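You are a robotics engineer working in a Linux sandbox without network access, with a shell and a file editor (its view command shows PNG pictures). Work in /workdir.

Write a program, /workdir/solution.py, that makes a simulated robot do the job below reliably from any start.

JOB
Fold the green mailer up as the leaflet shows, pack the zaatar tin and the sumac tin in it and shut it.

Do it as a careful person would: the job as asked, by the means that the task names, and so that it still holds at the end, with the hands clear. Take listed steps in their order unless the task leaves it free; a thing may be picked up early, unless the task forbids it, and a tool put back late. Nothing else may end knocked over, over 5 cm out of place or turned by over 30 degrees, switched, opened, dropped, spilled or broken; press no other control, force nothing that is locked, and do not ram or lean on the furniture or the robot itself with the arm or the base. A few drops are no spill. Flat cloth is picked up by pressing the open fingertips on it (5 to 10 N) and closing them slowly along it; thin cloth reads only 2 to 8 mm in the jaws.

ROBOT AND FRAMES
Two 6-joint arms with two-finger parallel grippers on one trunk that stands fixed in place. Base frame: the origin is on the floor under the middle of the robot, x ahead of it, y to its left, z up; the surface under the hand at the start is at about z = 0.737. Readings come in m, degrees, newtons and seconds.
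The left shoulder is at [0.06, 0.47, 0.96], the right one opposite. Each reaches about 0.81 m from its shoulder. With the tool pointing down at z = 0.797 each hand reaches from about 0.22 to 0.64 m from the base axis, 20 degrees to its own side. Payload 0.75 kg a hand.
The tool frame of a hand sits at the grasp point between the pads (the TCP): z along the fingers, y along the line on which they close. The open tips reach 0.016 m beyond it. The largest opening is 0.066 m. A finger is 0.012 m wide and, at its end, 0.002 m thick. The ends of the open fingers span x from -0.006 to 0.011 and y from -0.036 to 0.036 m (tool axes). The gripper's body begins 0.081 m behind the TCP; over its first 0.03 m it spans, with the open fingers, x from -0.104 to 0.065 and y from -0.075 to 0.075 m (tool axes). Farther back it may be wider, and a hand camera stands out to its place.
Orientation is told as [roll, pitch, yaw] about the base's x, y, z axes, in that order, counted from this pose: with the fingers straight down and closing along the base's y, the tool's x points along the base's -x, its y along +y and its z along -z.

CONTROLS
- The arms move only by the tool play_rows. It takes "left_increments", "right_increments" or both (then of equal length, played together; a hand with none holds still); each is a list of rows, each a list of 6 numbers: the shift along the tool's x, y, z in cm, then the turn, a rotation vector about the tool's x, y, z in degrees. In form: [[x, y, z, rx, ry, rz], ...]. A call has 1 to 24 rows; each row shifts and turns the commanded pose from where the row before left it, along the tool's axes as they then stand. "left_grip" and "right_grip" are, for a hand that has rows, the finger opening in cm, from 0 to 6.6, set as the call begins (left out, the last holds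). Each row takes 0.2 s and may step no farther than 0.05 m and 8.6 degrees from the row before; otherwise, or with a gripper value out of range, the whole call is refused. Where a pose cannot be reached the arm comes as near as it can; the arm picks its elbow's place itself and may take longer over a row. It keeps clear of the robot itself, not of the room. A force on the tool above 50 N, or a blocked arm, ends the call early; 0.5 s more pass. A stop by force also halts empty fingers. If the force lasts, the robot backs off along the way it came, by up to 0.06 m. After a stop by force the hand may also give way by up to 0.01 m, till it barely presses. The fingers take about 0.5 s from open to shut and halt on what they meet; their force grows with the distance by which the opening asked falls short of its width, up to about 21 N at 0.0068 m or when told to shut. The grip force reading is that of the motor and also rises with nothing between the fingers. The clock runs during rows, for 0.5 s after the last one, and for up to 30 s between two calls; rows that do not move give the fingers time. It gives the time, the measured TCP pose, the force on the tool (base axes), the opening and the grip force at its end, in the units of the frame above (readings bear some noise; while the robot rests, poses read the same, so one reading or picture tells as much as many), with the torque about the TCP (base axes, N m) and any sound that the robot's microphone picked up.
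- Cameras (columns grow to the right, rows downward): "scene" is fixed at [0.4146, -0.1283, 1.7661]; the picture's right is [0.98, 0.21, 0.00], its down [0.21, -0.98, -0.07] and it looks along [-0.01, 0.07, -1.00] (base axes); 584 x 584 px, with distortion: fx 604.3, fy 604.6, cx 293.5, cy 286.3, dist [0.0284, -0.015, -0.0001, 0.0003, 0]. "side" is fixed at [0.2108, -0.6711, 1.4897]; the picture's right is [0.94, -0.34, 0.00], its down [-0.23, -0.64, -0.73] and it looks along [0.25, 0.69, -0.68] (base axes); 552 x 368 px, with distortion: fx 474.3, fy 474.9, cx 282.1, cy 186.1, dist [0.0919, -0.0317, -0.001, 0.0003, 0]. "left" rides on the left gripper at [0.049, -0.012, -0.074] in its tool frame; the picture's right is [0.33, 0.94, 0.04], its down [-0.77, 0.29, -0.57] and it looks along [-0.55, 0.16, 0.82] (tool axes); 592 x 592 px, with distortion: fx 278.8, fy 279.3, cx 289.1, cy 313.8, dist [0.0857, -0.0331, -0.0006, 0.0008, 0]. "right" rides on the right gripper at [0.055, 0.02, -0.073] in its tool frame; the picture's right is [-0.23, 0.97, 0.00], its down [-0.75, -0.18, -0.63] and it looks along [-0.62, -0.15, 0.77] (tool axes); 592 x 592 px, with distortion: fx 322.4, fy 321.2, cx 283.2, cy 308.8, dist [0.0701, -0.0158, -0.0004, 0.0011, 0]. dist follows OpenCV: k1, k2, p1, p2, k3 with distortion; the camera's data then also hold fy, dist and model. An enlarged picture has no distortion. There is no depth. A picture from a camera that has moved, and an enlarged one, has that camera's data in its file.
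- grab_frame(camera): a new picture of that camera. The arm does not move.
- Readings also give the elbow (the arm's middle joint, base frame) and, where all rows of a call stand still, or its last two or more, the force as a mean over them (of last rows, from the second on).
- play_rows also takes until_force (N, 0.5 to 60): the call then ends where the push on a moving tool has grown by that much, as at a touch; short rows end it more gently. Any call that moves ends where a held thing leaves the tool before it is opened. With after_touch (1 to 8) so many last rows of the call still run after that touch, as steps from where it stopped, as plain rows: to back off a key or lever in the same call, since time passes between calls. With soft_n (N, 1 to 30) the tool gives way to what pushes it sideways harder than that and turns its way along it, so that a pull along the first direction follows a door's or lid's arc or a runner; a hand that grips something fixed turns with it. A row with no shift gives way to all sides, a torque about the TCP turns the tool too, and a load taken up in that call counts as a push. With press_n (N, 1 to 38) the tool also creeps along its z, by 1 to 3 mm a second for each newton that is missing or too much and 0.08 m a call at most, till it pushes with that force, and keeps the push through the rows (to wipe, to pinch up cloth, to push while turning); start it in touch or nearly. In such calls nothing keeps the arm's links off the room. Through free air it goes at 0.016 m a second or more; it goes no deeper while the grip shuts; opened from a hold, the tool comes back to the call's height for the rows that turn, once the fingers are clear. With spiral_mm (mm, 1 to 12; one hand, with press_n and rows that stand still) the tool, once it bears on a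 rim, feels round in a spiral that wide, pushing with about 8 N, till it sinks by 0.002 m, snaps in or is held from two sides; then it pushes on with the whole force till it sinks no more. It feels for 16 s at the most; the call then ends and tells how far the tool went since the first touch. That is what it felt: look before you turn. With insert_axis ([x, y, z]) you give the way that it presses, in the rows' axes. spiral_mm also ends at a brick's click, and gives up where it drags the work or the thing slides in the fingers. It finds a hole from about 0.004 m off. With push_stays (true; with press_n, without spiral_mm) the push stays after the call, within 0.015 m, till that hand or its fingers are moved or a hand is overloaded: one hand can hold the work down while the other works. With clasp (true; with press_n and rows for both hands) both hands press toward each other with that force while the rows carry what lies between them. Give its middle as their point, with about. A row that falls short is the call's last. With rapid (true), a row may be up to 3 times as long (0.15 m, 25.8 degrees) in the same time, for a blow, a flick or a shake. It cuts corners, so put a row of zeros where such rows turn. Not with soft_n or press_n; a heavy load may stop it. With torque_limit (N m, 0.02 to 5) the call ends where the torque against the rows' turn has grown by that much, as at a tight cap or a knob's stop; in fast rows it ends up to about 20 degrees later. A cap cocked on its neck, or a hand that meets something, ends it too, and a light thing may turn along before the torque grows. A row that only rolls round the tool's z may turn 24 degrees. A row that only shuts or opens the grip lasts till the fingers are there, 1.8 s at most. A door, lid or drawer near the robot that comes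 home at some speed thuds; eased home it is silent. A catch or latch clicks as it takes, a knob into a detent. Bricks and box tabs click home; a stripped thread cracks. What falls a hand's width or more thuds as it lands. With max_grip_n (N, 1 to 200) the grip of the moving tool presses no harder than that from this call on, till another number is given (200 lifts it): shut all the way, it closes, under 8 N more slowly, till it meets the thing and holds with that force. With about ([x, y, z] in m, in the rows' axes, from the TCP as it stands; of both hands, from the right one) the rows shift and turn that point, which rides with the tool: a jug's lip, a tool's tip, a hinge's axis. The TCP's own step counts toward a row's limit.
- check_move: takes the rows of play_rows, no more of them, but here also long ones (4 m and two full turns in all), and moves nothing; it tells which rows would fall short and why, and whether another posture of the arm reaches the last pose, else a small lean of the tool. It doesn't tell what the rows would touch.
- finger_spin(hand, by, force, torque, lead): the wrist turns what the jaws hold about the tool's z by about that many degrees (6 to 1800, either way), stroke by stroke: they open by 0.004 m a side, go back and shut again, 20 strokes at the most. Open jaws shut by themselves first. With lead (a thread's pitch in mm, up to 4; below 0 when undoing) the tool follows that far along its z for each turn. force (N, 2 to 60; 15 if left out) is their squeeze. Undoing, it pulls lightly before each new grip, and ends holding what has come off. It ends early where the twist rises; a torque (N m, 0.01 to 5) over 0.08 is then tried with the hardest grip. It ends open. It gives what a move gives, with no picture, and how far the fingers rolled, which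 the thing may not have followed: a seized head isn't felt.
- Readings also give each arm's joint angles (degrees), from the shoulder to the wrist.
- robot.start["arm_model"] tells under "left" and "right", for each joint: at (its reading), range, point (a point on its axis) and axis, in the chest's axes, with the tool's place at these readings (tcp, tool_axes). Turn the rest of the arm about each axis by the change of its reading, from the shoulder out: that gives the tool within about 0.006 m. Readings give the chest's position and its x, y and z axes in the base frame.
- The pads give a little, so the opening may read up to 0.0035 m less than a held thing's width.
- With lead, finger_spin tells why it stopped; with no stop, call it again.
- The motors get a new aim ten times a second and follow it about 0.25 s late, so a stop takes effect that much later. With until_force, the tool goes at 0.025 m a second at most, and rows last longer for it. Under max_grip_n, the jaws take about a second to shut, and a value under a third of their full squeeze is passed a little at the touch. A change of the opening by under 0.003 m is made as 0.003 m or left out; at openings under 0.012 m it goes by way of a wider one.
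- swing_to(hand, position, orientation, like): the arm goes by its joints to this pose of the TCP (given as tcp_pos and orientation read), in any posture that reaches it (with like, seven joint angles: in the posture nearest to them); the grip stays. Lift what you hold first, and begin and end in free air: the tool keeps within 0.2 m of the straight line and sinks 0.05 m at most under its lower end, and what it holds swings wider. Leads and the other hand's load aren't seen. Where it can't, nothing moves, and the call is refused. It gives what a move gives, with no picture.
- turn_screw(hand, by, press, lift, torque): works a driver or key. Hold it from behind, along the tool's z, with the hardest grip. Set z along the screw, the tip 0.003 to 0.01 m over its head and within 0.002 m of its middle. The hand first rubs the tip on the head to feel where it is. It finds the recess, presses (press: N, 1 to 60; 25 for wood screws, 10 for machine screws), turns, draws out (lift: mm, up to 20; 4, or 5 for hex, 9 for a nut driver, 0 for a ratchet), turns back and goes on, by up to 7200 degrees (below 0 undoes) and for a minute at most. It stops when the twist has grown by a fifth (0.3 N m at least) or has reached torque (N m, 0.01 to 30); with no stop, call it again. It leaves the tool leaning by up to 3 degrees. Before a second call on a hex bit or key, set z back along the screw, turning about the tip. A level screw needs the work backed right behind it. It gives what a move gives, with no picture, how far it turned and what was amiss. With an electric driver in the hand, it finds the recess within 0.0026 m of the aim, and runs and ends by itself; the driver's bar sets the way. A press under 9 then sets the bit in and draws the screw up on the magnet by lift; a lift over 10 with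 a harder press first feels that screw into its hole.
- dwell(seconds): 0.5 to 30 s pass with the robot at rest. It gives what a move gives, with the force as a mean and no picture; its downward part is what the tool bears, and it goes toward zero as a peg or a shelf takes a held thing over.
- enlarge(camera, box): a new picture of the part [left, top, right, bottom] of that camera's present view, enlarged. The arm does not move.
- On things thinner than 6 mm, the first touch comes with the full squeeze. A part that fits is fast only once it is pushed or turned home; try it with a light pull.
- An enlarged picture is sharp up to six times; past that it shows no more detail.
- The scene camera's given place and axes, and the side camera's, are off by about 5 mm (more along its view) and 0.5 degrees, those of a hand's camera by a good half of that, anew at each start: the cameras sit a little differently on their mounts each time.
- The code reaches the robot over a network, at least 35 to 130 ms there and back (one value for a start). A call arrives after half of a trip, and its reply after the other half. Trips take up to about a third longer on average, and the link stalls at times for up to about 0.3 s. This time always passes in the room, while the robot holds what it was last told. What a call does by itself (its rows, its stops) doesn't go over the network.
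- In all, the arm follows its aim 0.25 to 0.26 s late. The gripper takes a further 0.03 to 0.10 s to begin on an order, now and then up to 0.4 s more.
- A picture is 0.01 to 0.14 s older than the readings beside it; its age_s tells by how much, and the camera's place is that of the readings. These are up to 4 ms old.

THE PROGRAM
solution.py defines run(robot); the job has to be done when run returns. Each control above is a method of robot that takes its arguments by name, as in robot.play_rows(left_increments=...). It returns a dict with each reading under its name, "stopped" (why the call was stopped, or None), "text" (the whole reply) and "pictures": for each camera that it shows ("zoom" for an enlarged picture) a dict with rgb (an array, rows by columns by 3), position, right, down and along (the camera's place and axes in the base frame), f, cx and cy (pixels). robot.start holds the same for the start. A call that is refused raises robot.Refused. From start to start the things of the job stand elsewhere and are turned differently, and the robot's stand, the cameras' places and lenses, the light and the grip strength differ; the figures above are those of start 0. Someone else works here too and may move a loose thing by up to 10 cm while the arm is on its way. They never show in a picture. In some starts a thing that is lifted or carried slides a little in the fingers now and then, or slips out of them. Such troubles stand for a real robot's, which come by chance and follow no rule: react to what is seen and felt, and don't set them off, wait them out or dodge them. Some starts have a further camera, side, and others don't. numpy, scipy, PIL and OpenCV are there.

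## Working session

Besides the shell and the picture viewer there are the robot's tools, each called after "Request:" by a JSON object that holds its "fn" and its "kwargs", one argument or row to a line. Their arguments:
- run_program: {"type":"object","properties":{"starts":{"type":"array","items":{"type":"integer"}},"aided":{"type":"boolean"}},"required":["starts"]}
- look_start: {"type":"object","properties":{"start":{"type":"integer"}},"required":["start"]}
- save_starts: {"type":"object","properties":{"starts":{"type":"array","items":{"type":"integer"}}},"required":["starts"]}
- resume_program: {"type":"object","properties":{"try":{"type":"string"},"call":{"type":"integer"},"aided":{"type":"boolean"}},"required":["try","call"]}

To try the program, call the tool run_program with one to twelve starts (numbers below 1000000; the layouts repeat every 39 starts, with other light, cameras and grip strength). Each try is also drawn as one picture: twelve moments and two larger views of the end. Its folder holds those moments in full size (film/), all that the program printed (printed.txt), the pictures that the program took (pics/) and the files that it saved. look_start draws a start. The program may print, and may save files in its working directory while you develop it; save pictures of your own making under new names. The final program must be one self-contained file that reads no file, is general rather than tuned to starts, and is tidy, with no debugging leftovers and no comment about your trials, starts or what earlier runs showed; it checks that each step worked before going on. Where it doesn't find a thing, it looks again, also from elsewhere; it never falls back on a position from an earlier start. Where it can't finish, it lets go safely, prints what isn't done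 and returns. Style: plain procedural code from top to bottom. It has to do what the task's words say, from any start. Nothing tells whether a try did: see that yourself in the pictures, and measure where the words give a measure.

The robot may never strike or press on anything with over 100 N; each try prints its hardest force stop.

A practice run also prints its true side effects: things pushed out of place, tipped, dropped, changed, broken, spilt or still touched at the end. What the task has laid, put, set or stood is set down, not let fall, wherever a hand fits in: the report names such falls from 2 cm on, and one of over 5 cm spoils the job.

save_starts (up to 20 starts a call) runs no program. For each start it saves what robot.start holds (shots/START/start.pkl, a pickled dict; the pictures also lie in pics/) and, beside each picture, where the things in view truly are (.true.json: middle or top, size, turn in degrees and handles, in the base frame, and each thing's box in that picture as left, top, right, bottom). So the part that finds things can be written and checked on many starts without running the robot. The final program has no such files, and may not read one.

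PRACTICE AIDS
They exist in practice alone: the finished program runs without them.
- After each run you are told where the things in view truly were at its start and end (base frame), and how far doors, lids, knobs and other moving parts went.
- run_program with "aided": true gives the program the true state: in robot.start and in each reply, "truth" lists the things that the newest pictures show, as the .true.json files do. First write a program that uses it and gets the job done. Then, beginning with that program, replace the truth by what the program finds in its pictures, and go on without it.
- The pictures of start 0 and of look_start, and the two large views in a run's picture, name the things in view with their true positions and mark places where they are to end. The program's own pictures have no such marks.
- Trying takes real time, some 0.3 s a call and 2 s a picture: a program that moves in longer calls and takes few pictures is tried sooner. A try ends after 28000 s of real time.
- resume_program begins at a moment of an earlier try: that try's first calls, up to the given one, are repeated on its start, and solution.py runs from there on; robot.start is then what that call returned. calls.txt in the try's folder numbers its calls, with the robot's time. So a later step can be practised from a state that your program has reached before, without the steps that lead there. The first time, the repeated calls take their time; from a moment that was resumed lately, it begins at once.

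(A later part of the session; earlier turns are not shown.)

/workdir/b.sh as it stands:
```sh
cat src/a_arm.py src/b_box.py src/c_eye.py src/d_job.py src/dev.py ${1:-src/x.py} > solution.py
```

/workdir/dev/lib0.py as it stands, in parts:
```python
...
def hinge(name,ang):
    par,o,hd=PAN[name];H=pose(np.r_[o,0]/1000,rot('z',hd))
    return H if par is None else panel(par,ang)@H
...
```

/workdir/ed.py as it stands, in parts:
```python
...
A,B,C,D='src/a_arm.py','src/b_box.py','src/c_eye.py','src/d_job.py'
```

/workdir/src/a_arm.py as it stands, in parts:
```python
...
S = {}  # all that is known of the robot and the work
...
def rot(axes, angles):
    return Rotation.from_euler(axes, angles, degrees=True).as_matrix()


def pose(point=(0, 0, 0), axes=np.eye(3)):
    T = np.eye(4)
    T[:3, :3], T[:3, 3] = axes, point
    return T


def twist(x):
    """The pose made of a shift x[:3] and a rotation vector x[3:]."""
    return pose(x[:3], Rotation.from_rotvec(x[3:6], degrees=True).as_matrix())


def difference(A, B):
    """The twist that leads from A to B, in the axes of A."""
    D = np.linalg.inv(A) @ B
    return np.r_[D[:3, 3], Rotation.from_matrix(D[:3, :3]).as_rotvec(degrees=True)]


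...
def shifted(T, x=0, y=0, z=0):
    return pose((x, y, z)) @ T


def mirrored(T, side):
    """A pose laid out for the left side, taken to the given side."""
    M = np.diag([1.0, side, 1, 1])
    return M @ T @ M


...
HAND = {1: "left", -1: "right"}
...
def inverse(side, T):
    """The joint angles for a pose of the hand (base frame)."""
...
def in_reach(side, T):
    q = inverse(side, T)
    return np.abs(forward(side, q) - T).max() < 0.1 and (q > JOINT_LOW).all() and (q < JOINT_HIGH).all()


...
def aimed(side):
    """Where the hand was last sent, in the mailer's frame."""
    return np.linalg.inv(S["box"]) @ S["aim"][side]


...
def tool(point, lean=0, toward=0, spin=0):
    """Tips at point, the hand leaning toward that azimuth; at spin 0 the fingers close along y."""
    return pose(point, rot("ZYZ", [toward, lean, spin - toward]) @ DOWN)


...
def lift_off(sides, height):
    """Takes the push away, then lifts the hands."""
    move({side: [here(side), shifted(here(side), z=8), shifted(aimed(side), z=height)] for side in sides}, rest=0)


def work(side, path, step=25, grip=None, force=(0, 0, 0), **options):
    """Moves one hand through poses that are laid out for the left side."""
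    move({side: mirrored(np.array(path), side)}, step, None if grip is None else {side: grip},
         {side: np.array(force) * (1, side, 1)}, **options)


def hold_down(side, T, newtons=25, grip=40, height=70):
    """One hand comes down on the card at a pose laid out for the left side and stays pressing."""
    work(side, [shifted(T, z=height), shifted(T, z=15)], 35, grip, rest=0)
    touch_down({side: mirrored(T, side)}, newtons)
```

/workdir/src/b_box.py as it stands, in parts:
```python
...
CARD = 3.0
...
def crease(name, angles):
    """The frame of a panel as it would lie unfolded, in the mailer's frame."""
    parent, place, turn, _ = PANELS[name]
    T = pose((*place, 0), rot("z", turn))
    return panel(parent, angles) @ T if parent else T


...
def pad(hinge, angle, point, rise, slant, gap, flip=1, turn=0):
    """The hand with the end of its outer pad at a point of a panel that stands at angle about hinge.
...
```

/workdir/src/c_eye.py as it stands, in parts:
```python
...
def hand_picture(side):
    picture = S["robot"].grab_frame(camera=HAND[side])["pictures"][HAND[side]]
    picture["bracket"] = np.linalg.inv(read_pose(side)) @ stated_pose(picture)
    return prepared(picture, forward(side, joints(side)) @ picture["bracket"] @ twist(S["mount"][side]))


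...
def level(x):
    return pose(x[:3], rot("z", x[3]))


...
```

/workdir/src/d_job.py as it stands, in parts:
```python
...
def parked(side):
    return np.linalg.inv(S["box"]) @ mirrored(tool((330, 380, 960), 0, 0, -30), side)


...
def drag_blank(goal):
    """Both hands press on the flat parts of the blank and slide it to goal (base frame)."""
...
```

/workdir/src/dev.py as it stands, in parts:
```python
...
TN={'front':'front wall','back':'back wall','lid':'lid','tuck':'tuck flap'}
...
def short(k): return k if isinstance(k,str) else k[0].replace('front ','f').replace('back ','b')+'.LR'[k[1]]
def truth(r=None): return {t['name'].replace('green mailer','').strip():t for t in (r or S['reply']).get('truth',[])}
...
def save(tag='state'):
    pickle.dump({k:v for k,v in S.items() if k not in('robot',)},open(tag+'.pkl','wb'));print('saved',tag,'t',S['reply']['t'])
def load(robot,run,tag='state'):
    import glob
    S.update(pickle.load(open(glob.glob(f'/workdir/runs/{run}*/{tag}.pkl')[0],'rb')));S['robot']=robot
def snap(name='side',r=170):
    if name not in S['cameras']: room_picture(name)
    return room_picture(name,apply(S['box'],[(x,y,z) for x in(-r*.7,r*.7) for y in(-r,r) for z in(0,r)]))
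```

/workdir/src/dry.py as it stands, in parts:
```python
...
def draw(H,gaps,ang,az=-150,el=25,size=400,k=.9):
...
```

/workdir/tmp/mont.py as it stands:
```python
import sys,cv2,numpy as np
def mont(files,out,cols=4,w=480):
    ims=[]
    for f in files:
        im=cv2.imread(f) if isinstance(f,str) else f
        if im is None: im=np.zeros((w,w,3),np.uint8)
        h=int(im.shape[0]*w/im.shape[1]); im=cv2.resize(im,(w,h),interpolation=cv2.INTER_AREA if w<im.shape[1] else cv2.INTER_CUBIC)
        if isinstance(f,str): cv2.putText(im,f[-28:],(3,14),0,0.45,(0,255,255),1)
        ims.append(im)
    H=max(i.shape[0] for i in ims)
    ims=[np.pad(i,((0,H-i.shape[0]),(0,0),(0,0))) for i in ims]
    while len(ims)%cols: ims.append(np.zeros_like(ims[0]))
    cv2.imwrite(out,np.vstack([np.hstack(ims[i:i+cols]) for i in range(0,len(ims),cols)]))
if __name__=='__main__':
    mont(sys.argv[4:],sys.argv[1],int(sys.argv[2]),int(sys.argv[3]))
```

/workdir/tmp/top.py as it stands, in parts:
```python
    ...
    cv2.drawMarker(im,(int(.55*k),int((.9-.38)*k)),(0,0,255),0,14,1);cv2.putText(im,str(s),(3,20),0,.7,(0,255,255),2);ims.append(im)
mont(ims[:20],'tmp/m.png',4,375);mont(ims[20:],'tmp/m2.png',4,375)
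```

```bash
cd /workdir && cat src/dev.py src/dry.py src/x.py ed.py tmp/t2.py; ls runs | tail -8; ls tmp
```

```text
import pickle
np.set_printoptions(suppress=True,precision=1,linewidth=200)
TN={'front':'front wall','back':'back wall','lid':'lid','tuck':'tuck flap'}
for g,n in HAND.items():
    TN.update({('outer',g):n+' outer wall',('top',g):n+' wall top',('inner',g):n+' inner wall',('front ear',g):n+' front ear',('back ear',g):n+' back ear',('wing',g):n+' lid wing'})
def short(k): return k if isinstance(k,str) else k[0].replace('front ','f').replace('back ','b')+'.LR'[k[1]]
def truth(r=None): return {t['name'].replace('green mailer','').strip():t for t in (r or S['reply']).get('truth',[])}
def true_box(r=None):
    T=truth(r);m=T[''];return level((*(np.array(m['centre'])*1000),m['yaw']+90))
def show(tag,hs=(),r=None):
    T=truth(r);m=T.get('');A=S.setdefault('true',{});ch=[]
    for k,v in TN.items():
        if v in T and abs(T[v]['now']-A.get(k,0))>0.9: ch.append(f"{short(k)}={T[v]['now']:.0f}");A[k]=T[v]['now']
    b=''
    if m:
        d=difference(S['box'],true_box(r))[[0,1,2,5]].round().astype(int).tolist()+[m['tilt']]
        if d!=S.get('lastd'): b='box'+str(d).replace(' ','')
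        S['lastd']=d
    f=lambda a:str(np.round(a).astype(int).tolist()).replace(' ','')
    print(tag,*['.LR'[g]+'e'+f((here(g)-aimed(g))[:3,3])+'F'+f(S['reply'][HAND[g]+'_wrist_force']) for g in hs],b,*ch,*[l for l in S['reply']['text'].split('\n') if l and not l.startswith(('left','right','chest','t:'))])
def save(tag='state'):
    pickle.dump({k:v for k,v in S.items() if k not in('robot',)},open(tag+'.pkl','wb'));print('saved',tag,'t',S['reply']['t'])
def load(robot,run,tag='state'):
    import glob
    S.update(pickle.load(open(glob.glob(f'/workdir/runs/{run}*/{tag}.pkl')[0],'rb')));S['robot']=robot
def snap(name='side',r=170):
    if name not in S['cameras']: room_picture(name)
    return room_picture(name,apply(S['box'],[(x,y,z) for x in(-r*.7,r*.7) for y in(-r,r) for z in(0,r)]))
# offline tools: exec(open('src/dry.py').read())
import sys,warnings;warnings.simplefilter('ignore');sys.path.insert(0,'tmp')
for f in 'a_arm b_box c_eye d_job dev'.split(): exec(open(f'src/{f}.py').read())
from scipy.spatial import cKDTree
from mont import mont
def hexa(lo,hi): return np.array([(x,y,z) for z,(x0,x1,y0,y1) in(lo,hi) for x,y in((x0,y0),(x1,y0),(x1,y1),(x0,y1))],float)
def blk(x0,x1,y0,y1,z0,z1): return hexa((z0,(x0,x1,y0,y1)),(z1,(x0,x1,y0,y1)))
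FACES=[(0,1,2,3),(4,5,6,7),(0,1,5,4),(1,2,6,5),(2,3,7,6),(3,0,4,7)]
def parts(gap):
    h=gap/2;P={}
    for n,s in(('f+',1),('f-',-1)):
        P['t'+n]=hexa((0,(-6,6,s*h,s*(h+2))),(-20,(-12,12,s*h,s*(h+8))))
        P[n]=hexa((-20,(-12,12,s*h,s*(h+8))),(-58,(-24,22,s*h,s*(h+19))));P['b'+n]=blk(-24,22,s*h,s*(h+19),-58,-86)
    P['rail']=blk(-35,30,-75,75,-86,-112);P['cam']=blk(36,66,-32,32,-76,-104);P['d405']=blk(-107,-62,-25,25,-100,-150);P['wrist']=blk(-32,28,-30,30,-112,-230)
    return P
_c={}
def cloud(gap):
    gap=round(gap)
    if gap not in _c:
        pts=[];lab=[]
        for n,v in parts(gap).items():
            for f in FACES:
                a,b,c,d=v[list(f)];sp=4 if 'f' in n else 9;k=[int(np.linalg.norm(e)/sp)+2 for e in(c-d,d-a)]
                q=[(a*(1-s)+b*s)*(1-t)+(d*(1-s)+c*s)*t for s in np.linspace(0,1,k[0]) for t in np.linspace(0,1,k[1])];pts+=q;lab+=[n]*len(q)
        _c[gap]=np.array(pts),np.array(lab)
    return _c[gap]
def pdist(name,ang,P):
    Q=apply(np.linalg.inv(panel(name,ang)),P);o=cv2.convexHull(np.array(PANELS[name][3],'f'))[:,0].astype(float);e=np.roll(o,-1,0)-o
    d=Q[:,None,:2]-o;t=np.clip((d*e).sum(2)/(e*e).sum(1),0,1);dd=np.linalg.norm(d-t[...,None]*e,axis=2).min(1)
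    cr=e[:,0]*d[...,1]-e[:,1]*d[...,0];ins=(cr>=0).all(1)|(cr<=0).all(1)
    return np.hypot(np.where(ins,0,dd),Q[:,2])-1.5
def clear(H,gaps,ang,lim=12,skip=()):
    """H {side:pose in box frame} -> {(side,part,thing):dist}"""
    R={};PP={}
    for g,T in H.items():
        c,lab=cloud(gaps[g]);P=PP[g]=apply(T,c);Bp=apply(S['box'],P)
        D={n:pdist(n,ang,P) for n in PANELS if n not in skip and corners(n,ang)[:,2].max()>4}
        D['table']=np.where(np.char.startswith(lab,'t'),99,P[:,2]-1.5)
        D['plat']=np.hypot(np.maximum(Bp[:,0]-185,0),np.maximum(Bp[:,2]-835,0))
        if len(PP)==2: D['hand']=cKDTree(PP[-g]).query(P)[0]-10
        for n,d in D.items():
            i=d.argmin()
            if d[i]<lim: R['.LR'[g]+':'+short(n)]=(round(d[i]),str(lab[i]))
    return R
def draw(H,gaps,ang,az=-150,el=25,size=400,k=.9):
    V=rot('ZY',[az,-el]);im=np.full((size,size,3),235,'u1');zb=np.full((size,size),-1e9);Q=[]
    for n in PANELS: Q.append((corners(n,ang),(90,170,70)))
    for g,T in H.items():
        for v in parts(gaps[g]).values(): Q+=[(apply(T,v)[list(f)],(200,110,90) if g>0 else (90,100,210)) for f in FACES]
    Y,X=np.mgrid[:size,:size]
    for P,c in Q:
        p=(P-(0,0,70))@V;xy=np.c_[p[:,1]*k+size/2,size/2-p[:,2]*k];m=np.zeros((size,size),'u1');q=[xy.round().astype('i')];cv2.fillPoly(m,q,1);cv2.polylines(m,q,1,2)
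        a=np.linalg.lstsq(np.c_[xy,np.ones(len(p))],p[:,0],rcond=None)[0];z=np.clip(a[0]*X+a[1]*Y+a[2],p[:,0].min(),p[:,0].max());s=(m>0)&(z>zb)
        zb[s]=z[s];im[s]=np.array(c)*(.6+.4/np.sqrt(1+(a[0]**2+a[1]**2)*k*k));im[s&(m==2)]=20
    return im
def qs(g,T): return inverse(g,S['box']@T).round().astype(int).tolist(),in_reach(g,S['box']@T)
S['box']=level((380,0,742,0))
def run(robot):
    load(robot,'022');g=-1;r=158
    Hg=crease('back',{})
    P=lambda a,r,al,n=-1.5,turn=22,gap=30:pad(Hg,a,(r,98,n),al,22,gap,1,turn)
    Q=lambda a,r,al,d=10:P(a,r,al,-1.5,10,40)@pose((0,0,d))
    a=49
    def ang():
        T=truth()
        for k in('tuck flap','lid','right lid wing','left lid wing','right back ear','left back ear'):
            if k in T:
                p=np.array(T[k]['centre'])-T['']['centre']-(.059,0,0);return k[:7],round(np.degrees(np.arctan2(p[2],p[0])),1).item(),T.get('lid',{}).get('now')
    def to(b,rest=2):
        nonlocal a
        work(g,[Q(c,r,np.clip(c,75,108)) for c in np.linspace(a,b,9)],12,rest=rest);a=b
        print(b,*ang(),end='; ')
    to(80);snap()
    for k in range(3):
        to(115,0);to(52);print()
    for k in (1,3):
        to(115,0)
        for i in range(k): S['reply']=robot.dwell(seconds=30)
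        print(*ang(),end=' ');to(90);to(80);to(70);to(60);print()
    S['reply']=robot.dwell(seconds=30);print(*ang())
    to(140);snap()
import re
def sub(f,a,b):
    s=open(f).read();assert s.count(a)==1,(s.count(a),a);open(f,'w').write(s.replace(a,b))
def setfn(f,name,code):
    s=open(f).read();m=re.search(r'^def '+name+r'\(.*?\n\n\n',s,re.S|re.M);code=code.strip('\n');code=code+'\n\n\n' if code else ''
    open(f,'w').write(s[:m.start()]+code+s[m.end():] if m else s+code)
A,B,C,D='src/a_arm.py','src/b_box.py','src/c_eye.py','src/d_job.py'
exec(open('src/dry.py').read())
S['box']=level((390,0,742,0));ims=[]
Hd=mirrored(tool((0,180,4),28,90,-90),-1);print(qs(-1,Hd))
for a,al,d in((35,70,12),(60,70,25),(90,90,35),(120,108,35),(160,108,35)):
    T=pad(crease('back',{}),a,(158,100,-1.5),al,32,55,1,0)@pose((0,0,d));H={1:T,-1:Hd}
    print(a,qs(1,T),clear(H,{1:55,-1:40},{'back':a},10))
print('front')
for hd in(tool((-10,68,4),30,110,-70),tool((-10,68,4),25,110,110)):
  Hd=mirrored(hd,-1);print(qs(-1,Hd))
  for a,al,d in((0,80,0),(50,90,0),(25,70,8),(90,75,12),(155,70,0)):
    T=pad(crease('front',{}),a,(55-12*(a>100),-60,-1.5),al,15,30,-1,0)@pose((0,0,d));H={1:T,-1:Hd}
    print(a,qs(1,T),clear(H,{1:30,-1:40},{'back':88,'front':a},20))
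018_start27
019_start27
020_start27
021_start27
022_start27
023_start27
024_start27
025_start27
c.py
cal0.pkl
cal19.pkl
j.py
k.py
m.png
m2.png
mont.py
por.py
r.png
t1.py
t2.py
t3.py
top.py
```

View /workdir/start0/pics/000_scene.png

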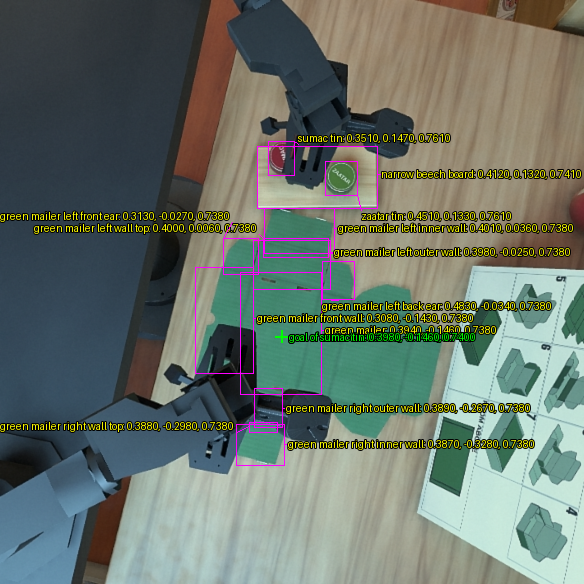

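```bash
cd /workdir && ls runs/022_start27 runs/022_start27/pics runs/025_start27 runs/025_start27/pics; cat shots/27/pics/000_scene.true.json | python -c "
import json,sys
d=json.load(sys.stdin)
for t in (d if isinstance(d,list) else d.get('truth',d)): print(str(t)[:330])" | head -30; nproc
```

```text
runs/022_start27:
calls.txt
film
film.png
pics
printed.txt
solution.py
state.pkl

runs/022_start27/pics:
141_scene.json
141_scene.png
193_side.json
193_side.png
194_zoom.json
194_zoom.png

runs/025_start27:
calls.txt
film
film.png
pics
printed.txt
solution.py

runs/025_start27/pics:
181_side.json
181_side.png
182_zoom.json
182_zoom.png
232_zoom.json
232_zoom.png
time_s
things
2
```

View /workdir/runs/025_start27/film.png

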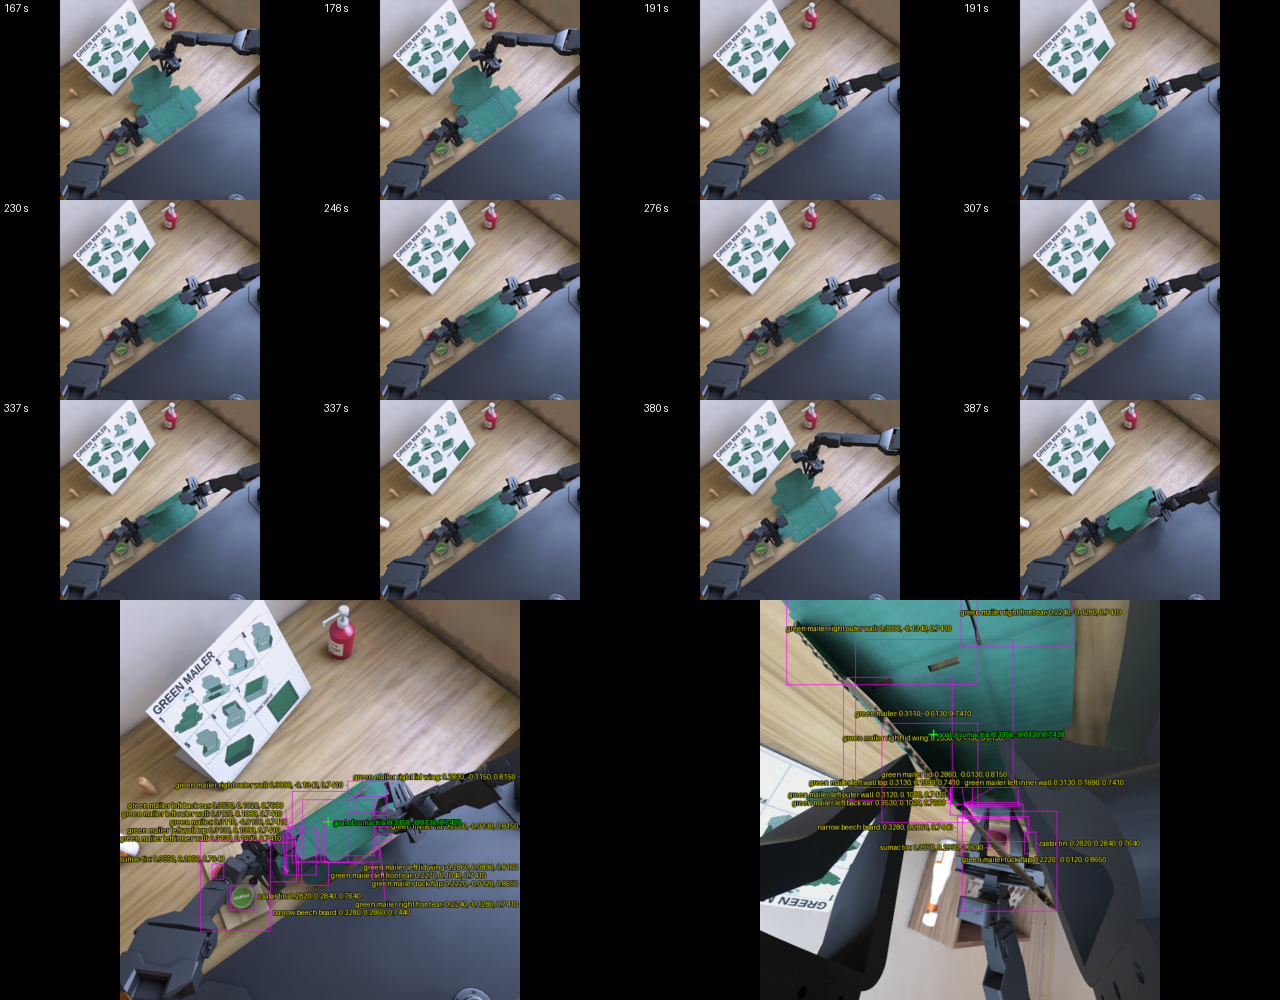

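```bash
cd /workdir && python -c "
import json
d=json.load(open('shots/27/pics/000_scene.true.json'))
for t in d['things']: print(str(t)[:420])" | head -8; sed -n '/^def run/,$p' runs/022_start27/solution.py; cat runs/022_start27/printed.txt
```

```text
{'name': 'green mailer', 'centre': [0.327, -0.068, 0.741], 'size': [0.186, 0.118, 0.003], 'yaw': -85.0, 'tilt': 0, 'foot_top_z': [0.739, 0.742], 'box': [271, 257, 386, 361]}
{'name': 'zaatar tin', 'centre': [0.282, 0.284, 0.764], 'size': [0.058, 0.058, 0.029], 'yaw': -113.0, 'tilt': 0, 'foot_top_z': [0.749, 0.778], 'box': [161, 416, 197, 452]}
{'name': 'green mailer inside', 'top': [0.331, -0.067, 0.742], 'size': [0.142, 0.091], 'yaw': -85.0}
{'name': 'sumac tin', 'centre': [0.355, 0.295, 0.764], 'size': [0.058, 0.058, 0.029], 'yaw': 153.0, 'tilt': 0, 'foot_top_z': [0.749, 0.778], 'box': [134, 385, 171, 421]}
{'name': 'green mailer front wall', 'centre': [0.241, -0.075, 0.741], 'moves': 'turns', 'axis': [-0.08, 1.0, 0.0], 'pivot': [0.268, -0.072, 0.741], 'now': 0.0, 'shut_open': [90.0, 0.0], 'box': [312, 301, 404, 383]}
{'name': 'narrow beech board', 'centre': [0.328, 0.286, 0.744], 'size': [0.114, 0.203, 0.01], 'yaw': 80.0, 'tilt': 0, 'foot_top_z': [0.739, 0.749], 'box': [117, 350, 219, 483]}
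{'name': 'green mailer left outer wall', 'centre': [0.317, 0.053, 0.741], 'moves': 'turns', 'axis': [1.0, 0.08, 0.0], 'pivot': [0.32, 0.025, 0.741], 'now': -0.0, 'shut_open': [90.0, 0.0], 'box': [247, 314, 311, 381]}
{'name': 'green mailer left front ear', 'centre': [0.233, 0.041, 0.741], 'handles': [[0.235, 0.062, 0.741]], 'moves': 'turns', 'axis': [1.0, 0.08, 0.0], 'pivot': [0.233, 0.015, 0.741], 'now': -0.0, 'shut_open': [90.0, 0.0], 'box': [292, 361, 330, 395]}
def run(robot):
    load(robot,'021','cal');g=-1
    Hg=crease('back',{})
    P=lambda a,r,al,n=-1.5,turn=22,gap=30:pad(Hg,a,(r,98,n),al,22,gap,1,turn)
    hold_down(-g,tool((-30,65,4),28,90,-90),30);show('hold',[-g])
    work(g,[shifted(P(0,168,80),z=60),shifted(P(0,168,80),z=10)],35,30)
    f=touch_down({g:mirrored(P(0,168,80,.5),g)},5)[g];dz=(here(g)-P(0,163,80,.5))[2,3];show(('down',round(dz,1)),[g])
    rad=lambda a,F,t=1.2:(-F*cos(a)-t*sin(a),-.4*F,-F*sin(a)+t*cos(a))
    work(g,P(0,158,80,.5+dz),2,force=rad(0,6,-4));show('push',[g])
    for As in(range(2,33,3),(35,38),(41,44)):
        work(g,[P(a,158-a/15,min(90,80+a/2),0) for a in As],10,force=[rad(a,7) for a in As]);show(As[-1],[g])
    for a in(36,28,20,12):
        work(g,P(a,155,90,0),5,force=rad(a,3,0));show(a,[g])
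    work(g,P(12,175,90,0),8,rest=2);show('off',[g]);room_picture()
    Q=lambda a,r,al,d=8:P(a,r,al,-1.5,10,40)@pose((0,0,d))
    a,r=chord();print(a,r)
    if a<4: return
    work(g,[Q(a,r+15,75,-5),shifted(Q(a,r,75),8)],8,40);show('behind',[g])
    for A in(60,75,85):
        As=np.linspace(a,A,12);work(g,[Q(b,r,max(75,b)) for b in As],10,force=[rad(b,np.interp(b,[20,60],[6,1])) for b in As],rest=2);show(('at',A),[g])
        a=A-36;work(g,[Q(b,r,max(75,b)) for b in np.linspace(A,a,5)],10,rest=2);show('off',[g])
    lift_off([-g],50);hold_down(-g,tool((-10,165,4),28,90,-90),height=50);show('hold',[-g]);save()
    for A in(100,112,124):
        As=np.linspace(a,A,8);work(g,[Q(b,r,np.clip(b,75,105)) for b in As],10,force=[rad(b,0) for b in As],rest=2);show(('at',A),[g])
        a=A-44;work(g,[Q(b,r,np.clip(b,75,105)) for b in np.linspace(A,a,5)],10,rest=2);show('off',[g])
    S['reply']=robot.dwell(seconds=20);show('later');snap()
hold Le[0,0,0]F[1,-6,26] box[-1,3,1,0,0]
('down', np.float64(0.5)) Re[0,0,0]F[-9,-4,7] 
push Re[-1,2,1]F[16,4,-3] 
32 Re[0,2,1]F[13,2,-1] box[-2,3,1,0,0] back=21 lid=15 wingR=7
38 Re[0,2,1]F[14,3,0]  back=27
44 Re[0,1,3]F[12,2,1]  back=34
36 Re[1,1,3]F[0,-3,2]  back=29 lid=9 wingR=5
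28 Re[1,1,1]F[-2,-5,3]  back=23 lid=6 wingR=4
20 Re[1,0,1]F[-3,-5,2]  back=17 lid=4 wingR=2
12 Re[1,1,2]F[-4,-6,3]  back=11 lid=0 wingR=1
off Re[1,-1,1]F[-8,-6,2] 
11.725949804596848 157.99863476725696
behind Re[-1,-2,-1]F[1,-1,2] 
('at', 60) Re[-5,3,-1]F[11,7,-3]  back=54 lid=10 wingR=3
off Re[0,-1,0]F[-9,-6,3]  back=23 lid=1 wingR=1
('at', 75) Re[0,2,1]F[10,6,0]  back=68 lid=9 wingR=3
off Re[1,-1,3]F[-9,-6,0]  back=37 lid=2 wingR=2
('at', 85) Re[-2,2,1]F[7,7,-2]  back=80 lid=7
off Re[0,-2,1]F[-8,-5,0]  back=47 lid=2
hold Le[0,0,0]F[0,-4,22] box[-3,3,1,0,0]
saved state t 167.6
('at', 100) Re[2,1,2]F[5,6,0]  lid=7 wingR=3
off Re[2,-1,1]F[-7,-6,-1]  back=52 lid=2 wingR=2
('at', 112) Re[-1,2,1]F[5,6,-1]  lid=6
off Re[0,-2,0]F[-7,-5,0] box[-3,4,1,0,0] back=65 lid=2
('at', 124) Re[-1,0,1]F[1,-1,3]  lid=6
off Re[2,-2,0]F[-6,-5,-1]  back=76 lid=3
later box[-3,4,1,-1,0]
```

```bash
cd /workdir
cat > src/e_fold.py <<'E'
# ---------------------------------------------------------------- folding

def against(hinge, angle, inward, onward, turn=0):
    """A force on a panel's edge: toward its hinge and on along its arc."""
    return hinge[:3, :3] @ (rot("y", -angle) @ (-inward, -inward * np.tan(np.radians(turn)), onward))


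def prise_up(side, name, edge, slant, gap, flip, turn, top, creep):
    """Lifts a panel that lies flat: a pad pushes on its edge and takes it up by friction.

    edge is the place on the edge, from the crease; it draws nearer by creep as the card bows.
    """
    hinge, (reach, along) = crease(name, {}), edge

    def at(angle, out, up=0):
        return pad(hinge, angle, (reach + out, along, up), min(90, 80 + angle / 2), slant, gap, flip, turn)

    work(side, [shifted(at(0, 10), z=80), shifted(at(0, 10), z=9)], 35, gap)
    landed = touch_down({side: mirrored(at(0, 10, 0.5), side)}, 5)[side]
    work(side, at(0, 0, np.clip(landed[2, 3] - at(0, 10)[2, 3], -2, 2)), 2, force=against(hinge, 0, 6, -4, turn))
    rising = np.arange(2, top + 1, 3)
    work(side, [at(a, -creep * a / top) for a in rising], 10, force=[against(hinge, a, 7, 1.2, turn) for a in rising])
    show('top', [side])  # DEV
    sinking = np.linspace(top, top / 3, 5)[1:]
    work(side, [at(a, -creep * a / top) for a in sinking], 8, force=[against(hinge, a, 2, 0, turn) for a in sinking], rest=0)
    work(side, [at(top / 3, 12), shifted(at(top / 3, 12), z=70)], 15, rest=0)


def push_over(side, name, edge, slant, gap, flip, turn, goal, depth):
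    """Sets a pad behind the raised edge of a wall, folds it to goal and lets it spring back."""
    hinge, (reach, along), start = crease(name, {}), edge, S["angles"][name]

    def at(angle, out=0, deep=depth):
        behind = pad(hinge, angle, (reach + out - deep * np.clip((angle - 75) / 30, 0, 1), along, -CARD / 2),
                     np.clip(angle, 75, 92), slant, gap, flip, turn)
        return behind @ pose((0, 0, deep * np.clip((105 - angle) / 30, 0, 1)))

    clear = pose(hinge[:3, 0] * 10)
    work(side, [clear @ at(start) @ pose((0, 0, -60)), clear @ at(start) @ pose((0, 0, -20))], 35, gap, rest=0)
    work(side, clear @ at(start), 8)
    folding = np.linspace(start, goal, 20)
    work(side, [at(a) for a in folding], 15, force=[against(hinge, a, np.interp(a, (20, 60), (6, 1)), 170 / reach, turn) for a in folding])
    show('over', [side])  # DEV
    back = 0.55 * goal - 10
    work(side, [at(a) for a in np.linspace(goal, back, 8)] + [clear @ at(back) @ pose((0, 0, -60))], 20, rest=0)


E
cat > src/fake.py <<'E'
exec(open('src/dry.py').read())
for f in ('e_fold',): exec(open(f'src/{f}.py').read())
import inspect
S.update(aim={},gaps={1:66,-1:66},angles={},skip=(),log=[],lim=8)
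for g in HAND: S['aim'][g]=S['box']@parked(g)
here=aimed
def show(*a,**k): pass
def opening(g): return max(S['gaps'][g],3)
def move(paths,step=25,grip=None,force=None,rest=1,**o):
    paths={g:S['box']@np.reshape(p,(-1,4,4)) for g,p in paths.items()};S['gaps'].update(grip or {});W={}
    for i in range(max(map(len,paths.values()))):
        ways={g:difference(S['aim'][g],paths[g][i]) for g in paths};A=dict(S['aim'])
        n=1+int(max(max(np.linalg.norm(w[:3])/15,np.linalg.norm(w[3:])/10) for w in ways.values()))
        for k in range(1,n+1):
            for g in paths:
                S['aim'][g]=A[g]@twist(ways[g]*k/n);q=inverse(g,S['aim'][g])
                if not in_reach(g,S['aim'][g]) or q[1]>66 or q[4]<14: W['.LR'[g]+('near' if in_reach(g,S['aim'][g]) else 'REACH')]=(0,q.round().astype(int).tolist(),i)
            for key,v in clear({g:aimed(g) for g in HAND},S['gaps'],S['angles'],30,S['skip']).items():
                if v[0]<(30 if key[2:] in('hand','plat') else S['lim']) and v[0]<W.get(key,(99,))[0]: W[key]=v+(i,)
    S['log'].append(({g:aimed(g) for g in HAND},dict(S['gaps']),dict(S['angles'])))
    fr=[f for f in inspect.stack()[1:] if f.function not in('work','<module>')]
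    if W and str(W)!=S.get('lw'): print(len(S['log'])-1,fr[0].function if fr else '',*[f'{k}={v}'.replace(' ','').replace("'",'') for k,v in W.items()])
    S['lw']=str(W)
def touch_down(poses,n): move(poses);return poses
def pics(idx,az=-150,el=25,out='tmp/m.png'):
    ims=[draw(*S['log'][i],az,el,320,.75) for i in idx];ims+=[ims[0]*0]*(-len(ims)%4 if len(ims)>4 else 0)
    cv2.imwrite(out,np.vstack([np.hstack(ims[i:i+4]) for i in range(0,len(ims),4)]))
E
sed -i 's#src/d_job.py#src/d_job.py src/e_fold.py#' b.sh; echo "E='src/e_fold.py'" >> ed.py
cat > tmp/t2.py <<'E'
exec(open('src/fake.py').read())
S['box']=level((380,0,742,0));A=S['angles'];A['back']=45
VIEW=tool((-40,150,140),10,128,-52)
hold_down(-1,tool((28,62,4),28,90,-90),30,grip=20)
prise_up(1,'front',(55,-45),-22,56,-1,0,50,0)
work(1,VIEW)
A['front']=27;S['skip']=('front',)
push_over(1,'front',(55,-45),-22,56,-1,0,150,10)
A['front']=87;S['skip']=()
work(1,VIEW);lift_off([-1],90);print('back')
hold_down(-1,tool((0,180,4),28,90,-90))
push_over(1,'back',(158,98),25,40,1,10,150,25)
A['back']=85;work(1,VIEW)
for a in (100,125,150): print(clear({-1:mirrored(tool((28,62,4),28,90,-90),-1)},{-1:20},{'front':a},20),clear({-1:mirrored(tool((0,180,4),28,90,-90),-1)},{-1:40},{'back':a},20))
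E
python tmp/t2.py
```

```text
2 prise_up L:plat=(8,rail,1)
3 touch_down L:plat=(7,rail,0)
4 prise_up L:plat=(17,rail,0)
5 prise_up L:plat=(19,rail,0)
7 prise_up L:plat=(23,rail,0)
9 push_over L:plat=(9,rail,1)
10 push_over L:plat=(9,rail,0) Lnear=(0,[-63,30,110,11,13,20],0)
11 push_over Lnear=(0,[-62,31,109,8,14,24],0) L:plat=(18,rail,0) R:hand=(-5,d405,19)
12 push_over R:hand=(-5,d405,0)
back
18 push_over L:lid=(7,f+,0)
19 push_over L:lid=(-1,tf+,1) L:wingL=(-1,tf+,1)
{'R:fearR': (16, 'rail'), 'R:table': (15, 'f+')} {'R:wingR': (8, 'd405'), 'R:table': (15, 'f+')}
{'R:table': (15, 'f+')} {'R:table': (15, 'f+')}
{'R:front': (15, 'f+'), 'R:fearR': (16, 'f+'), 'R:table': (15, 'f+')} {'R:table': (15, 'f+')}
```

```bash
cd /workdir && sed -i 's/(380,0,742,0)/(390,0,742,0)/; s/(55,-45),-22/(55,-62),-16/; s/tool((28,62,4),28,90,-90)/tool((28,66,4),34,90,-90)/g' tmp/t2.py && python tmp/t2.py && cat >> src/dev.py <<'E'
def tangles():
    T=truth();A=dict(S['angles'])
    for k,v in TN.items():
        if v in T: A[k]=T[v]['now']
    return A
def keep(p,tag):
    n=S['nk']=S.get('nk',0)+1
    pickle.dump(dict(pics=[{k:v for k,v in q.items() if k!='smooth'} for q in p],box=S['box'],angles=dict(S['angles']),tag=tag,hands={g:here(g) for g in HAND},gaps={g:opening(g) for g in HAND}),open(f'look{n:02d}.pkl','wb'))
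def tlook(sides,tag=''):
    """aided stand-in for look()"""
    rb=S['robot'];R=[]
    class W:
        def __getattr__(s,n):
            def f(**k):
                r=getattr(rb,n)(**k);R.append(r);return r
            return f
    S['robot']=W();P=[hand_picture(g) for g in sides]+[snap('scene',215)];S['robot']=rb
    T={}
    for r in R: T.update(truth(r))
    for k,v in TN.items():
        if v in T: S['angles'][k]=T[v]['now']
    if '' in T:
        tb=level((*(np.array(T['']['centre'])*1000),T['']['yaw']+90))
        if 'toff' not in S: S['toff']=S['box']@np.linalg.inv(tb)
        d=difference(S['box'],S['toff']@tb);S['box']=S['box']@level((d[0],d[1],0,d[5]))
    print('LOOK',tag,*[f'{short(k)}={v:.0f}' for k,v in S['angles'].items() if abs(v)>1.5 and abs(v-S.get('la',{}).get(k,0))>.9],'' in T and (d[[0,1,5]].round().astype(int).tolist(),T['']['tilt']));S['la']=dict(S['angles'])
    keep(P,tag)
E
cat > src/x.py <<'E'
VIEW=tool((-40,150,140),10,128,-52)
def look(g,tag=''):
    work(g,VIEW,40,66,rest=2);tlook([g],tag)
def run(robot):
    load(robot,'021','cal');g=-1;tlook([],'flat')
    hold_down(-g,tool((-30,65,4),28,90,-90),30)
    prise_up(g,'back',(158,98),22,30,1,22,44,3);look(g,'prised')
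    push_over(g,'back',(158,98),22,40,1,10,88,9);look(g,'pushed')
    lift_off([-g],100)
    drag_blank(level((395,0,S['box'][2,3],0)));look(g,'dragged');save('a')
    hold_down(-g,tool((28,66,4),34,90,-90),30,grip=20);look(g,'held');save('b')
    prise_up(g,'front',(55,-62),-16,56,-1,0,50,0);look(g,'prised')
    if S['angles']['front']<10: return
    push_over(g,'front',(55,-62),-16,56,-1,0,150,10);look(g,'pushed');save('c')
    lift_off([-g],60);hold_down(-g,tool((0,180,4),28,90,-90),height=60)
    push_over(g,'back',(158,98),25,40,1,10,150,20);look(g,'pushed');save('d')
E
sh b.sh
```

```text
2 prise_up L:plat=(18,rail,1)
3 touch_down L:plat=(17,rail,0)
4 prise_up L:plat=(27,rail,0)
5 prise_up L:plat=(29,rail,0)
9 push_over L:plat=(18,rail,1)
10 push_over L:plat=(18,rail,0)
11 push_over L:plat=(28,rail,0) R:hand=(10,d405,19)
12 push_over R:hand=(10,d405,0)
back
17 push_over Lnear=(0,[-26,68,11,-29,96,46],0)
18 push_over Lnear=(0,[-29,66,24,-29,85,49],0) L:lid=(7,f+,0)
19 push_over L:lid=(-1,tf+,1) L:wingL=(-1,tf+,1)
{'R:fearR': (15, 'rail'), 'R:table': (12, 'f+')} {'R:wingR': (8, 'd405'), 'R:table': (15, 'f+')}
{'R:table': (12, 'f+')} {'R:table': (15, 'f+')}
{'R:front': (15, 'f+'), 'R:fearR': (16, 'f+'), 'R:table': (12, 'f+')} {'R:table': (15, 'f+')}
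```

Request:
{"fn": "resume_program", "kwargs": {
  "try": "021_start27",
  "call": 86,
  "aided": true
}}

```text
start 27: the program ran to its end; ended at 189 s after 95 calls; force stops 0; side effects: parcel is still touched; picture: runs/026_start27/film.png
truly, at the start (base frame, m): green mailer middle [0.327, -0.068, 0.741], turned -85.0 degrees; zaatar tin middle [0.282, 0.284, 0.764], turned -113.0 degrees; green mailer inside top [0.331, -0.067, 0.742], turned -85.0 degrees; sumac tin middle [0.355, 0.295, 0.764], turned 153.0 degrees; green mailer front wall middle [0.241, -0.075, 0.741], turned to 0.0 degrees (shut 90.0, open 0.0); narrow beech board middle [0.328, 0.286, 0.744], turned 80.0 degrees; green mailer left outer wall middle [0.317, 0.053, 0.741], turned to -0.0 degrees (shut 90.0, open 0.0); green mailer left front ear middle [0.233, 0.041, 0.741], turned to -0.0 degrees (shut 90.0, open 0.0); green mailer back wall middle [0.414, -0.061, 0.741], turned to -0.0 degrees (shut 90.0, open 0.0); green mailer left wall top middle [0.315, 0.084, 0.741], turned to 0.0 degrees (shut 90.0, open 0.0); green mailer right front ear middle [0.252, -0.19, 0.741], turned to -0.0 degrees (shut 90.0, open 0.0); green mailer right outer wall middle [0.337, -0.188, 0.741], turned to -0.0 degrees (shut 90.0, open 0.0); green mailer left back ear middle [0.403, 0.055, 0.741], turned to 0.0 degrees (shut 90.0, open 0.0); green mailer left inner wall middle [0.312, 0.114, 0.741], turned to 0.0 degrees (shut 90.0, open 0.0); green mailer right wall top middle [0.34, -0.219, 0.741], turned to 0.0 degrees (shut 90.0, open 0.0); green mailer right back ear middle [0.422, -0.176, 0.741], turned to 0.0 degrees (shut 90.0, open 0.0)
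truly, at the end (base frame, m): green mailer middle [0.39, 0.004, 0.741], turned -90.0 degrees; zaatar tin middle [0.282, 0.285, 0.764], turned -112.0 degrees; green mailer inside top [0.394, 0.004, 0.742], turned -90.0 degrees; sumac tin middle [0.355, 0.297, 0.764], turned 154.0 degrees; green mailer left outer wall middle [0.389, 0.125, 0.741], turned to 0.0 degrees (shut 90.0, open 0.0); green mailer left back ear middle [0.47, 0.12, 0.755], turned to 0.0 degrees (shut 90.0, open 0.0); green mailer back wall middle [0.472, 0.004, 0.755], turned to 32.2 degrees (shut 90.0, open 0.0); green mailer left wall top middle [0.388, 0.156, 0.741], turned to -0.1 degrees (shut 90.0, open 0.0); green mailer left inner wall middle [0.388, 0.186, 0.741], turned to 0.1 degrees (shut 90.0, open 0.0); green mailer left front ear middle [0.304, 0.119, 0.741], turned to 0.0 degrees (shut 90.0, open 0.0); green mailer left lid wing middle [0.544, 0.107, 0.801], turned to 0.0 degrees (shut 90.0, open 0.0); green mailer front wall middle [0.303, 0.003, 0.741], turned to 0.0 degrees (shut 90.0, open 0.0); green mailer lid middle [0.544, 0.005, 0.8], turned to -0.3 degrees (shut 90.0, open 0.0); green mailer right wall top middle [0.391, -0.148, 0.741], turned to -0.1 degrees (shut 90.0, open 0.0); green mailer right front ear middle [0.305, -0.113, 0.741], turned to 0.0 degrees (shut 90.0, open 0.0); green mailer right outer wall middle [0.39, -0.117, 0.741], turned to 0.0 degrees (shut 90.0, open 0.0)
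truly, parts that move: green mailer front wall turns from 90 (shut) to 0 (open) degrees: 0 at the start, 0 to 0 on the way, 0 at the end; green mailer left outer wall turns from 90 (shut) to 0 (open) degrees: -0 at the start, -0 to -0 on the way, 0 at the end; green mailer left front ear turns from 90 (shut) to 0 (open) degrees: -0 at the start, -0 to -0 on the way, 0 at the end; green mailer back wall turns from 90 (shut) to 0 (open) degrees: -0 at the start, -0 to 82.4 on the way, 32.2 at the end; green mailer left wall top turns from 90 (shut) to 0 (open) degrees: 0 at the start, -0.2 to 0 on the way, -0.1 at the end; green mailer right front ear turns from 90 (shut) to 0 (open) degrees: -0 at the start, -0 to -0 on the way, 0 at the end; green mailer right outer wall turns from 90 (shut) to 0 (open) degrees: -0 at the start, -0 to -0 on the way, 0 at the end; green mailer left back ear turns from 90 (shut) to 0 (open) degrees: 0 at the start, 0 to 0 on the way, 0 at the end
LOOK flat ([0, 0, 0], 0)
top Re[0,2,3]F[12,3,0] box[-2,3,1,0,0] back=33 lid=15 wingR=7
LOOK prised back=11 ([-1, 1, -1], 0)
over Re[-1,2,0]F[7,7,-2] box[-1,2,1,1,0] back=82 lid=10 wingR=4
LOOK pushed back=36 ([0, 0, 0], 0)
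LOOK dragged back=32 ([-6, -1, -2], 0)
saved a t 159.7
LOOK held ([0, 0, 0], 0)
saved b t 169.6
top Re[17,-10,-3]F[0,1,-6] box[1,5,1,2,0] back=32
LOOK prised ([2, 1, 1], 0)
```

```bash
cd /workdir && cat > at.sh <<'E'
# call numbers of the saved states of a run
d=$(ls -d runs/$1*); grep saved $d/printed.txt | while read a tag t v; do echo $d $tag $(grep -F "$v" $d/calls.txt | tail -1 | cut -c1-40); done
E
sh at.sh 026; tail -22 runs/026_start27/calls.txt | cut -c1-100
cat > src/x.py <<'E'
def run(robot):
    load(robot,'026','b');side=g=-1
    hinge=crease('front',{});reach,along=55,-62
    at=lambda angle,out,up=0:pad(hinge, angle, (reach + out, along, up), min(90, 80 + angle / 2), -16, 56, -1, 0)
    work(side, [shifted(at(0, 10), z=80), shifted(at(0, 10), z=9)], 35, 56);show('above',[g])
    landed = touch_down({side: mirrored(at(0, 10, 0.5), side)}, 5)[side];dz=landed[2, 3] - at(0, 10)[2, 3];show(('down',round(dz,1)),[g]);hand_picture(g)
    work(side, at(0, 0, np.clip(dz, -2, 2)), 2, force=against(hinge, 0, 6, -4));show('push',[g]);hand_picture(g)
    for As in ((2,5),(8,11),(14,17),(20,23),(26,29),(32,35),(38,41)):
        work(side, [at(a, 0) for a in As], 10, force=[against(hinge, a, 7, 1.2) for a in As]);hand_picture(g);show(As[-1],[g])
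E
sh b.sh
```

```text
runs/026_start27 a 147 159.7 s play_rows
runs/026_start27 b 159 169.6 s play_rows
160 169.7 s grab_frame
161 169.8 s enlarge
162 169.9 s check_move
163 172.7 s play_rows
164 172.8 s check_move
165 173.6 s play_rows
166 173.7 s check_move
167 175.5 s play_rows
168 175.6 s check_move
169 176.5 s play_rows
170 176.6 s check_move
171 178.4 s play_rows
172 178.5 s check_move
173 182.7 s play_rows
174 182.8 s check_move
175 184.2 s play_rows
176 184.3 s check_move
177 186.1 s play_rows
178 186.2 s check_move
179 188.6 s play_rows
180 188.7 s grab_frame
181 188.8 s enlarge
```

Request:
{"fn": "resume_program", "kwargs": {
  "try": "026_start27",
  "call": 159,
  "aided": true
}}

```text
start 27: the program ran to its end; ended at 188 s after 33 calls; force stops 0; side effects: parcel is still touched; picture: runs/027_start27/film.png
truly, at the start (base frame, m): green mailer middle [0.327, -0.068, 0.741], turned -85.0 degrees; zaatar tin middle [0.282, 0.284, 0.764], turned -113.0 degrees; green mailer inside top [0.331, -0.067, 0.742], turned -85.0 degrees; sumac tin middle [0.355, 0.295, 0.764], turned 153.0 degrees; green mailer front wall middle [0.241, -0.075, 0.741], turned to 0.0 degrees (shut 90.0, open 0.0); narrow beech board middle [0.328, 0.286, 0.744], turned 80.0 degrees; green mailer left outer wall middle [0.317, 0.053, 0.741], turned to -0.0 degrees (shut 90.0, open 0.0); green mailer left front ear middle [0.233, 0.041, 0.741], turned to -0.0 degrees (shut 90.0, open 0.0); green mailer back wall middle [0.414, -0.061, 0.741], turned to -0.0 degrees (shut 90.0, open 0.0); green mailer left wall top middle [0.315, 0.084, 0.741], turned to 0.0 degrees (shut 90.0, open 0.0); green mailer right front ear middle [0.252, -0.19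, 0.741], turned to -0.0 degrees (shut 90.0, open 0.0); green mailer right outer wall middle [0.337, -0.188, 0.741], turned to -0.0 degrees (shut 90.0, open 0.0); green mailer left back ear middle [0.403, 0.055, 0.741], turned to 0.0 degrees (shut 90.0, open 0.0); green mailer left inner wall middle [0.312, 0.114, 0.741], turned to 0.0 degrees (shut 90.0, open 0.0); green mailer right wall top middle [0.34, -0.219, 0.741], turned to 0.0 degrees (shut 90.0, open 0.0); green mailer right back ear middle [0.422, -0.176, 0.741], turned to 0.0 degrees (shut 90.0, open 0.0)
truly, at the end (base frame, m): green mailer middle [0.39, 0.004, 0.741], turned -89.0 degrees; zaatar tin middle [0.282, 0.285, 0.764], turned -112.0 degrees; green mailer inside top [0.394, 0.004, 0.742], turned -89.0 degrees; sumac tin middle [0.355, 0.297, 0.764], turned 154.0 degrees; green mailer left outer wall middle [0.388, 0.125, 0.741], turned to 0.0 degrees (shut 90.0, open 0.0); green mailer left back ear middle [0.47, 0.121, 0.755], turned to 0.0 degrees (shut 90.0, open 0.0); green mailer right front ear middle [0.307, -0.113, 0.741], turned to 0.0 degrees (shut 90.0, open 0.0); green mailer back wall middle [0.473, 0.005, 0.755], turned to 32.2 degrees (shut 90.0, open 0.0); green mailer left wall top middle [0.388, 0.156, 0.741], turned to -0.1 degrees (shut 90.0, open 0.0); green mailer front wall middle [0.304, 0.002, 0.741], turned to 0.0 degrees (shut 90.0, open 0.0); green mailer right outer wall middle [0.392, -0.117, 0.741], turned to 0.0 degrees (shut 90.0, open 0.0); green mailer right wall top middle [0.393, -0.148, 0.741], turned to -0.1 degrees (shut 90.0, open 0.0); green mailer left inner wall middle [0.388, 0.186, 0.741], turned to 0.1 degrees (shut 90.0, open 0.0); green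 mailer left front ear middle [0.303, 0.118, 0.741], turned to 0.0 degrees (shut 90.0, open 0.0); green mailer left lid wing middle [0.544, 0.108, 0.801], turned to 0.0 degrees (shut 90.0, open 0.0); green mailer right inner wall middle [0.393, -0.178, 0.741], turned to 0.1 degrees (shut 90.0, open 0.0)
truly, parts that move: green mailer front wall turns from 90 (shut) to 0 (open) degrees: 0 at the start, 0 to 8.3 on the way, 0 at the end; green mailer left outer wall turns from 90 (shut) to 0 (open) degrees: -0 at the start, -0 to -0 on the way, 0 at the end; green mailer left front ear turns from 90 (shut) to 0 (open) degrees: -0 at the start, -0 to -0 on the way, 0 at the end; green mailer back wall turns from 90 (shut) to 0 (open) degrees: -0 at the start, -0 to 82.4 on the way, 32.2 at the end; green mailer left wall top turns from 90 (shut) to 0 (open) degrees: 0 at the start, -0.2 to 0 on the way, -0.1 at the end; green mailer right front ear turns from 90 (shut) to 0 (open) degrees: -0 at the start, -0 to -0 on the way, 0 at the end; green mailer right outer wall turns from 90 (shut) to 0 (open) degrees: -0 at the start, -0 to -0 on the way, 0 at the end; green mailer left back ear turns from 90 (shut) to 0 (open) degrees: 0 at the start, 0 to 0 on the way, 0 at the end
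above Re[1,0,-2]F[0,1,3] box[-1,5,1,1,0] back=32 lid=-0
('down', np.float64(0.8)) Re[0,0,0]F[-3,-7,14] 
push Re[-8,1,0]F[-13,-7,14] 
5 Re[5,-3,0]F[-8,-5,-5] box[1,5,1,3,0] front=3
11 Re[4,-2,0]F[-6,-1,-6]  front=8
17 Re[22,-8,1]F[-4,-6,2]  front=-0
23 Re[21,-9,0]F[0,0,-4] 
29 Re[20,-10,-2]F[0,0,-6] 
35 Re[17,-9,-1]F[0,0,-5] 
41 Re[17,-9,-2]F[0,0,-6]
```

```bash
cd /workdir && cat > src/x.py <<'E'
def run(robot):
    load(robot,'026','a');side=g=-1
    hold_down(-g,tool((28,50,4),30,100,-80),30);tlook([g],'held')
    hinge=crease('front',{});reach,along=55,-32
    at=lambda angle,out,up=0:pad(hinge, angle, (reach + out, along, up), min(90, 80 + angle / 2), -16, 56, -1, 0)
    def e(tag):
        print(tag,(here(g)-aimed(g))[:3,3].round(1),np.round(S['reply']['right_wrist_force']),truth().get('front wall',{}).get('now'))
    work(side, [shifted(at(0, 8), z=80), shifted(at(0, 8), z=9)], 35, 56)
    landed = touch_down({side: mirrored(at(0, 8, 0.5), side)}, 4)[side];dz=landed[2, 3] - at(0, 10)[2, 3];hand_picture(g);e(('down',round(dz,1)))
    for f,d in ((4,-2),(6,-1),(7,0),(8,1),(9,2)):
        work(side, at(0, 0, dz), 3, force=against(hinge, 0, f, d));e((f,d))
        if (here(g)-aimed(g))[0,3]>-2: break
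    hand_picture(g)
    for As in ((1,2),(4,6),(8,11),(14,17),(20,23),(26,29,32),(35,38,41),(44,47,50),(53,56,59)):
        work(side, [at(a, 0) for a in As], 10, force=[against(hinge, a, 8, 1.2) for a in As]);e(As[-1])
        if (here(g)-aimed(g))[0,3]>12: break
    show('end')
E
sh b.sh
```

```text
(no output)
```

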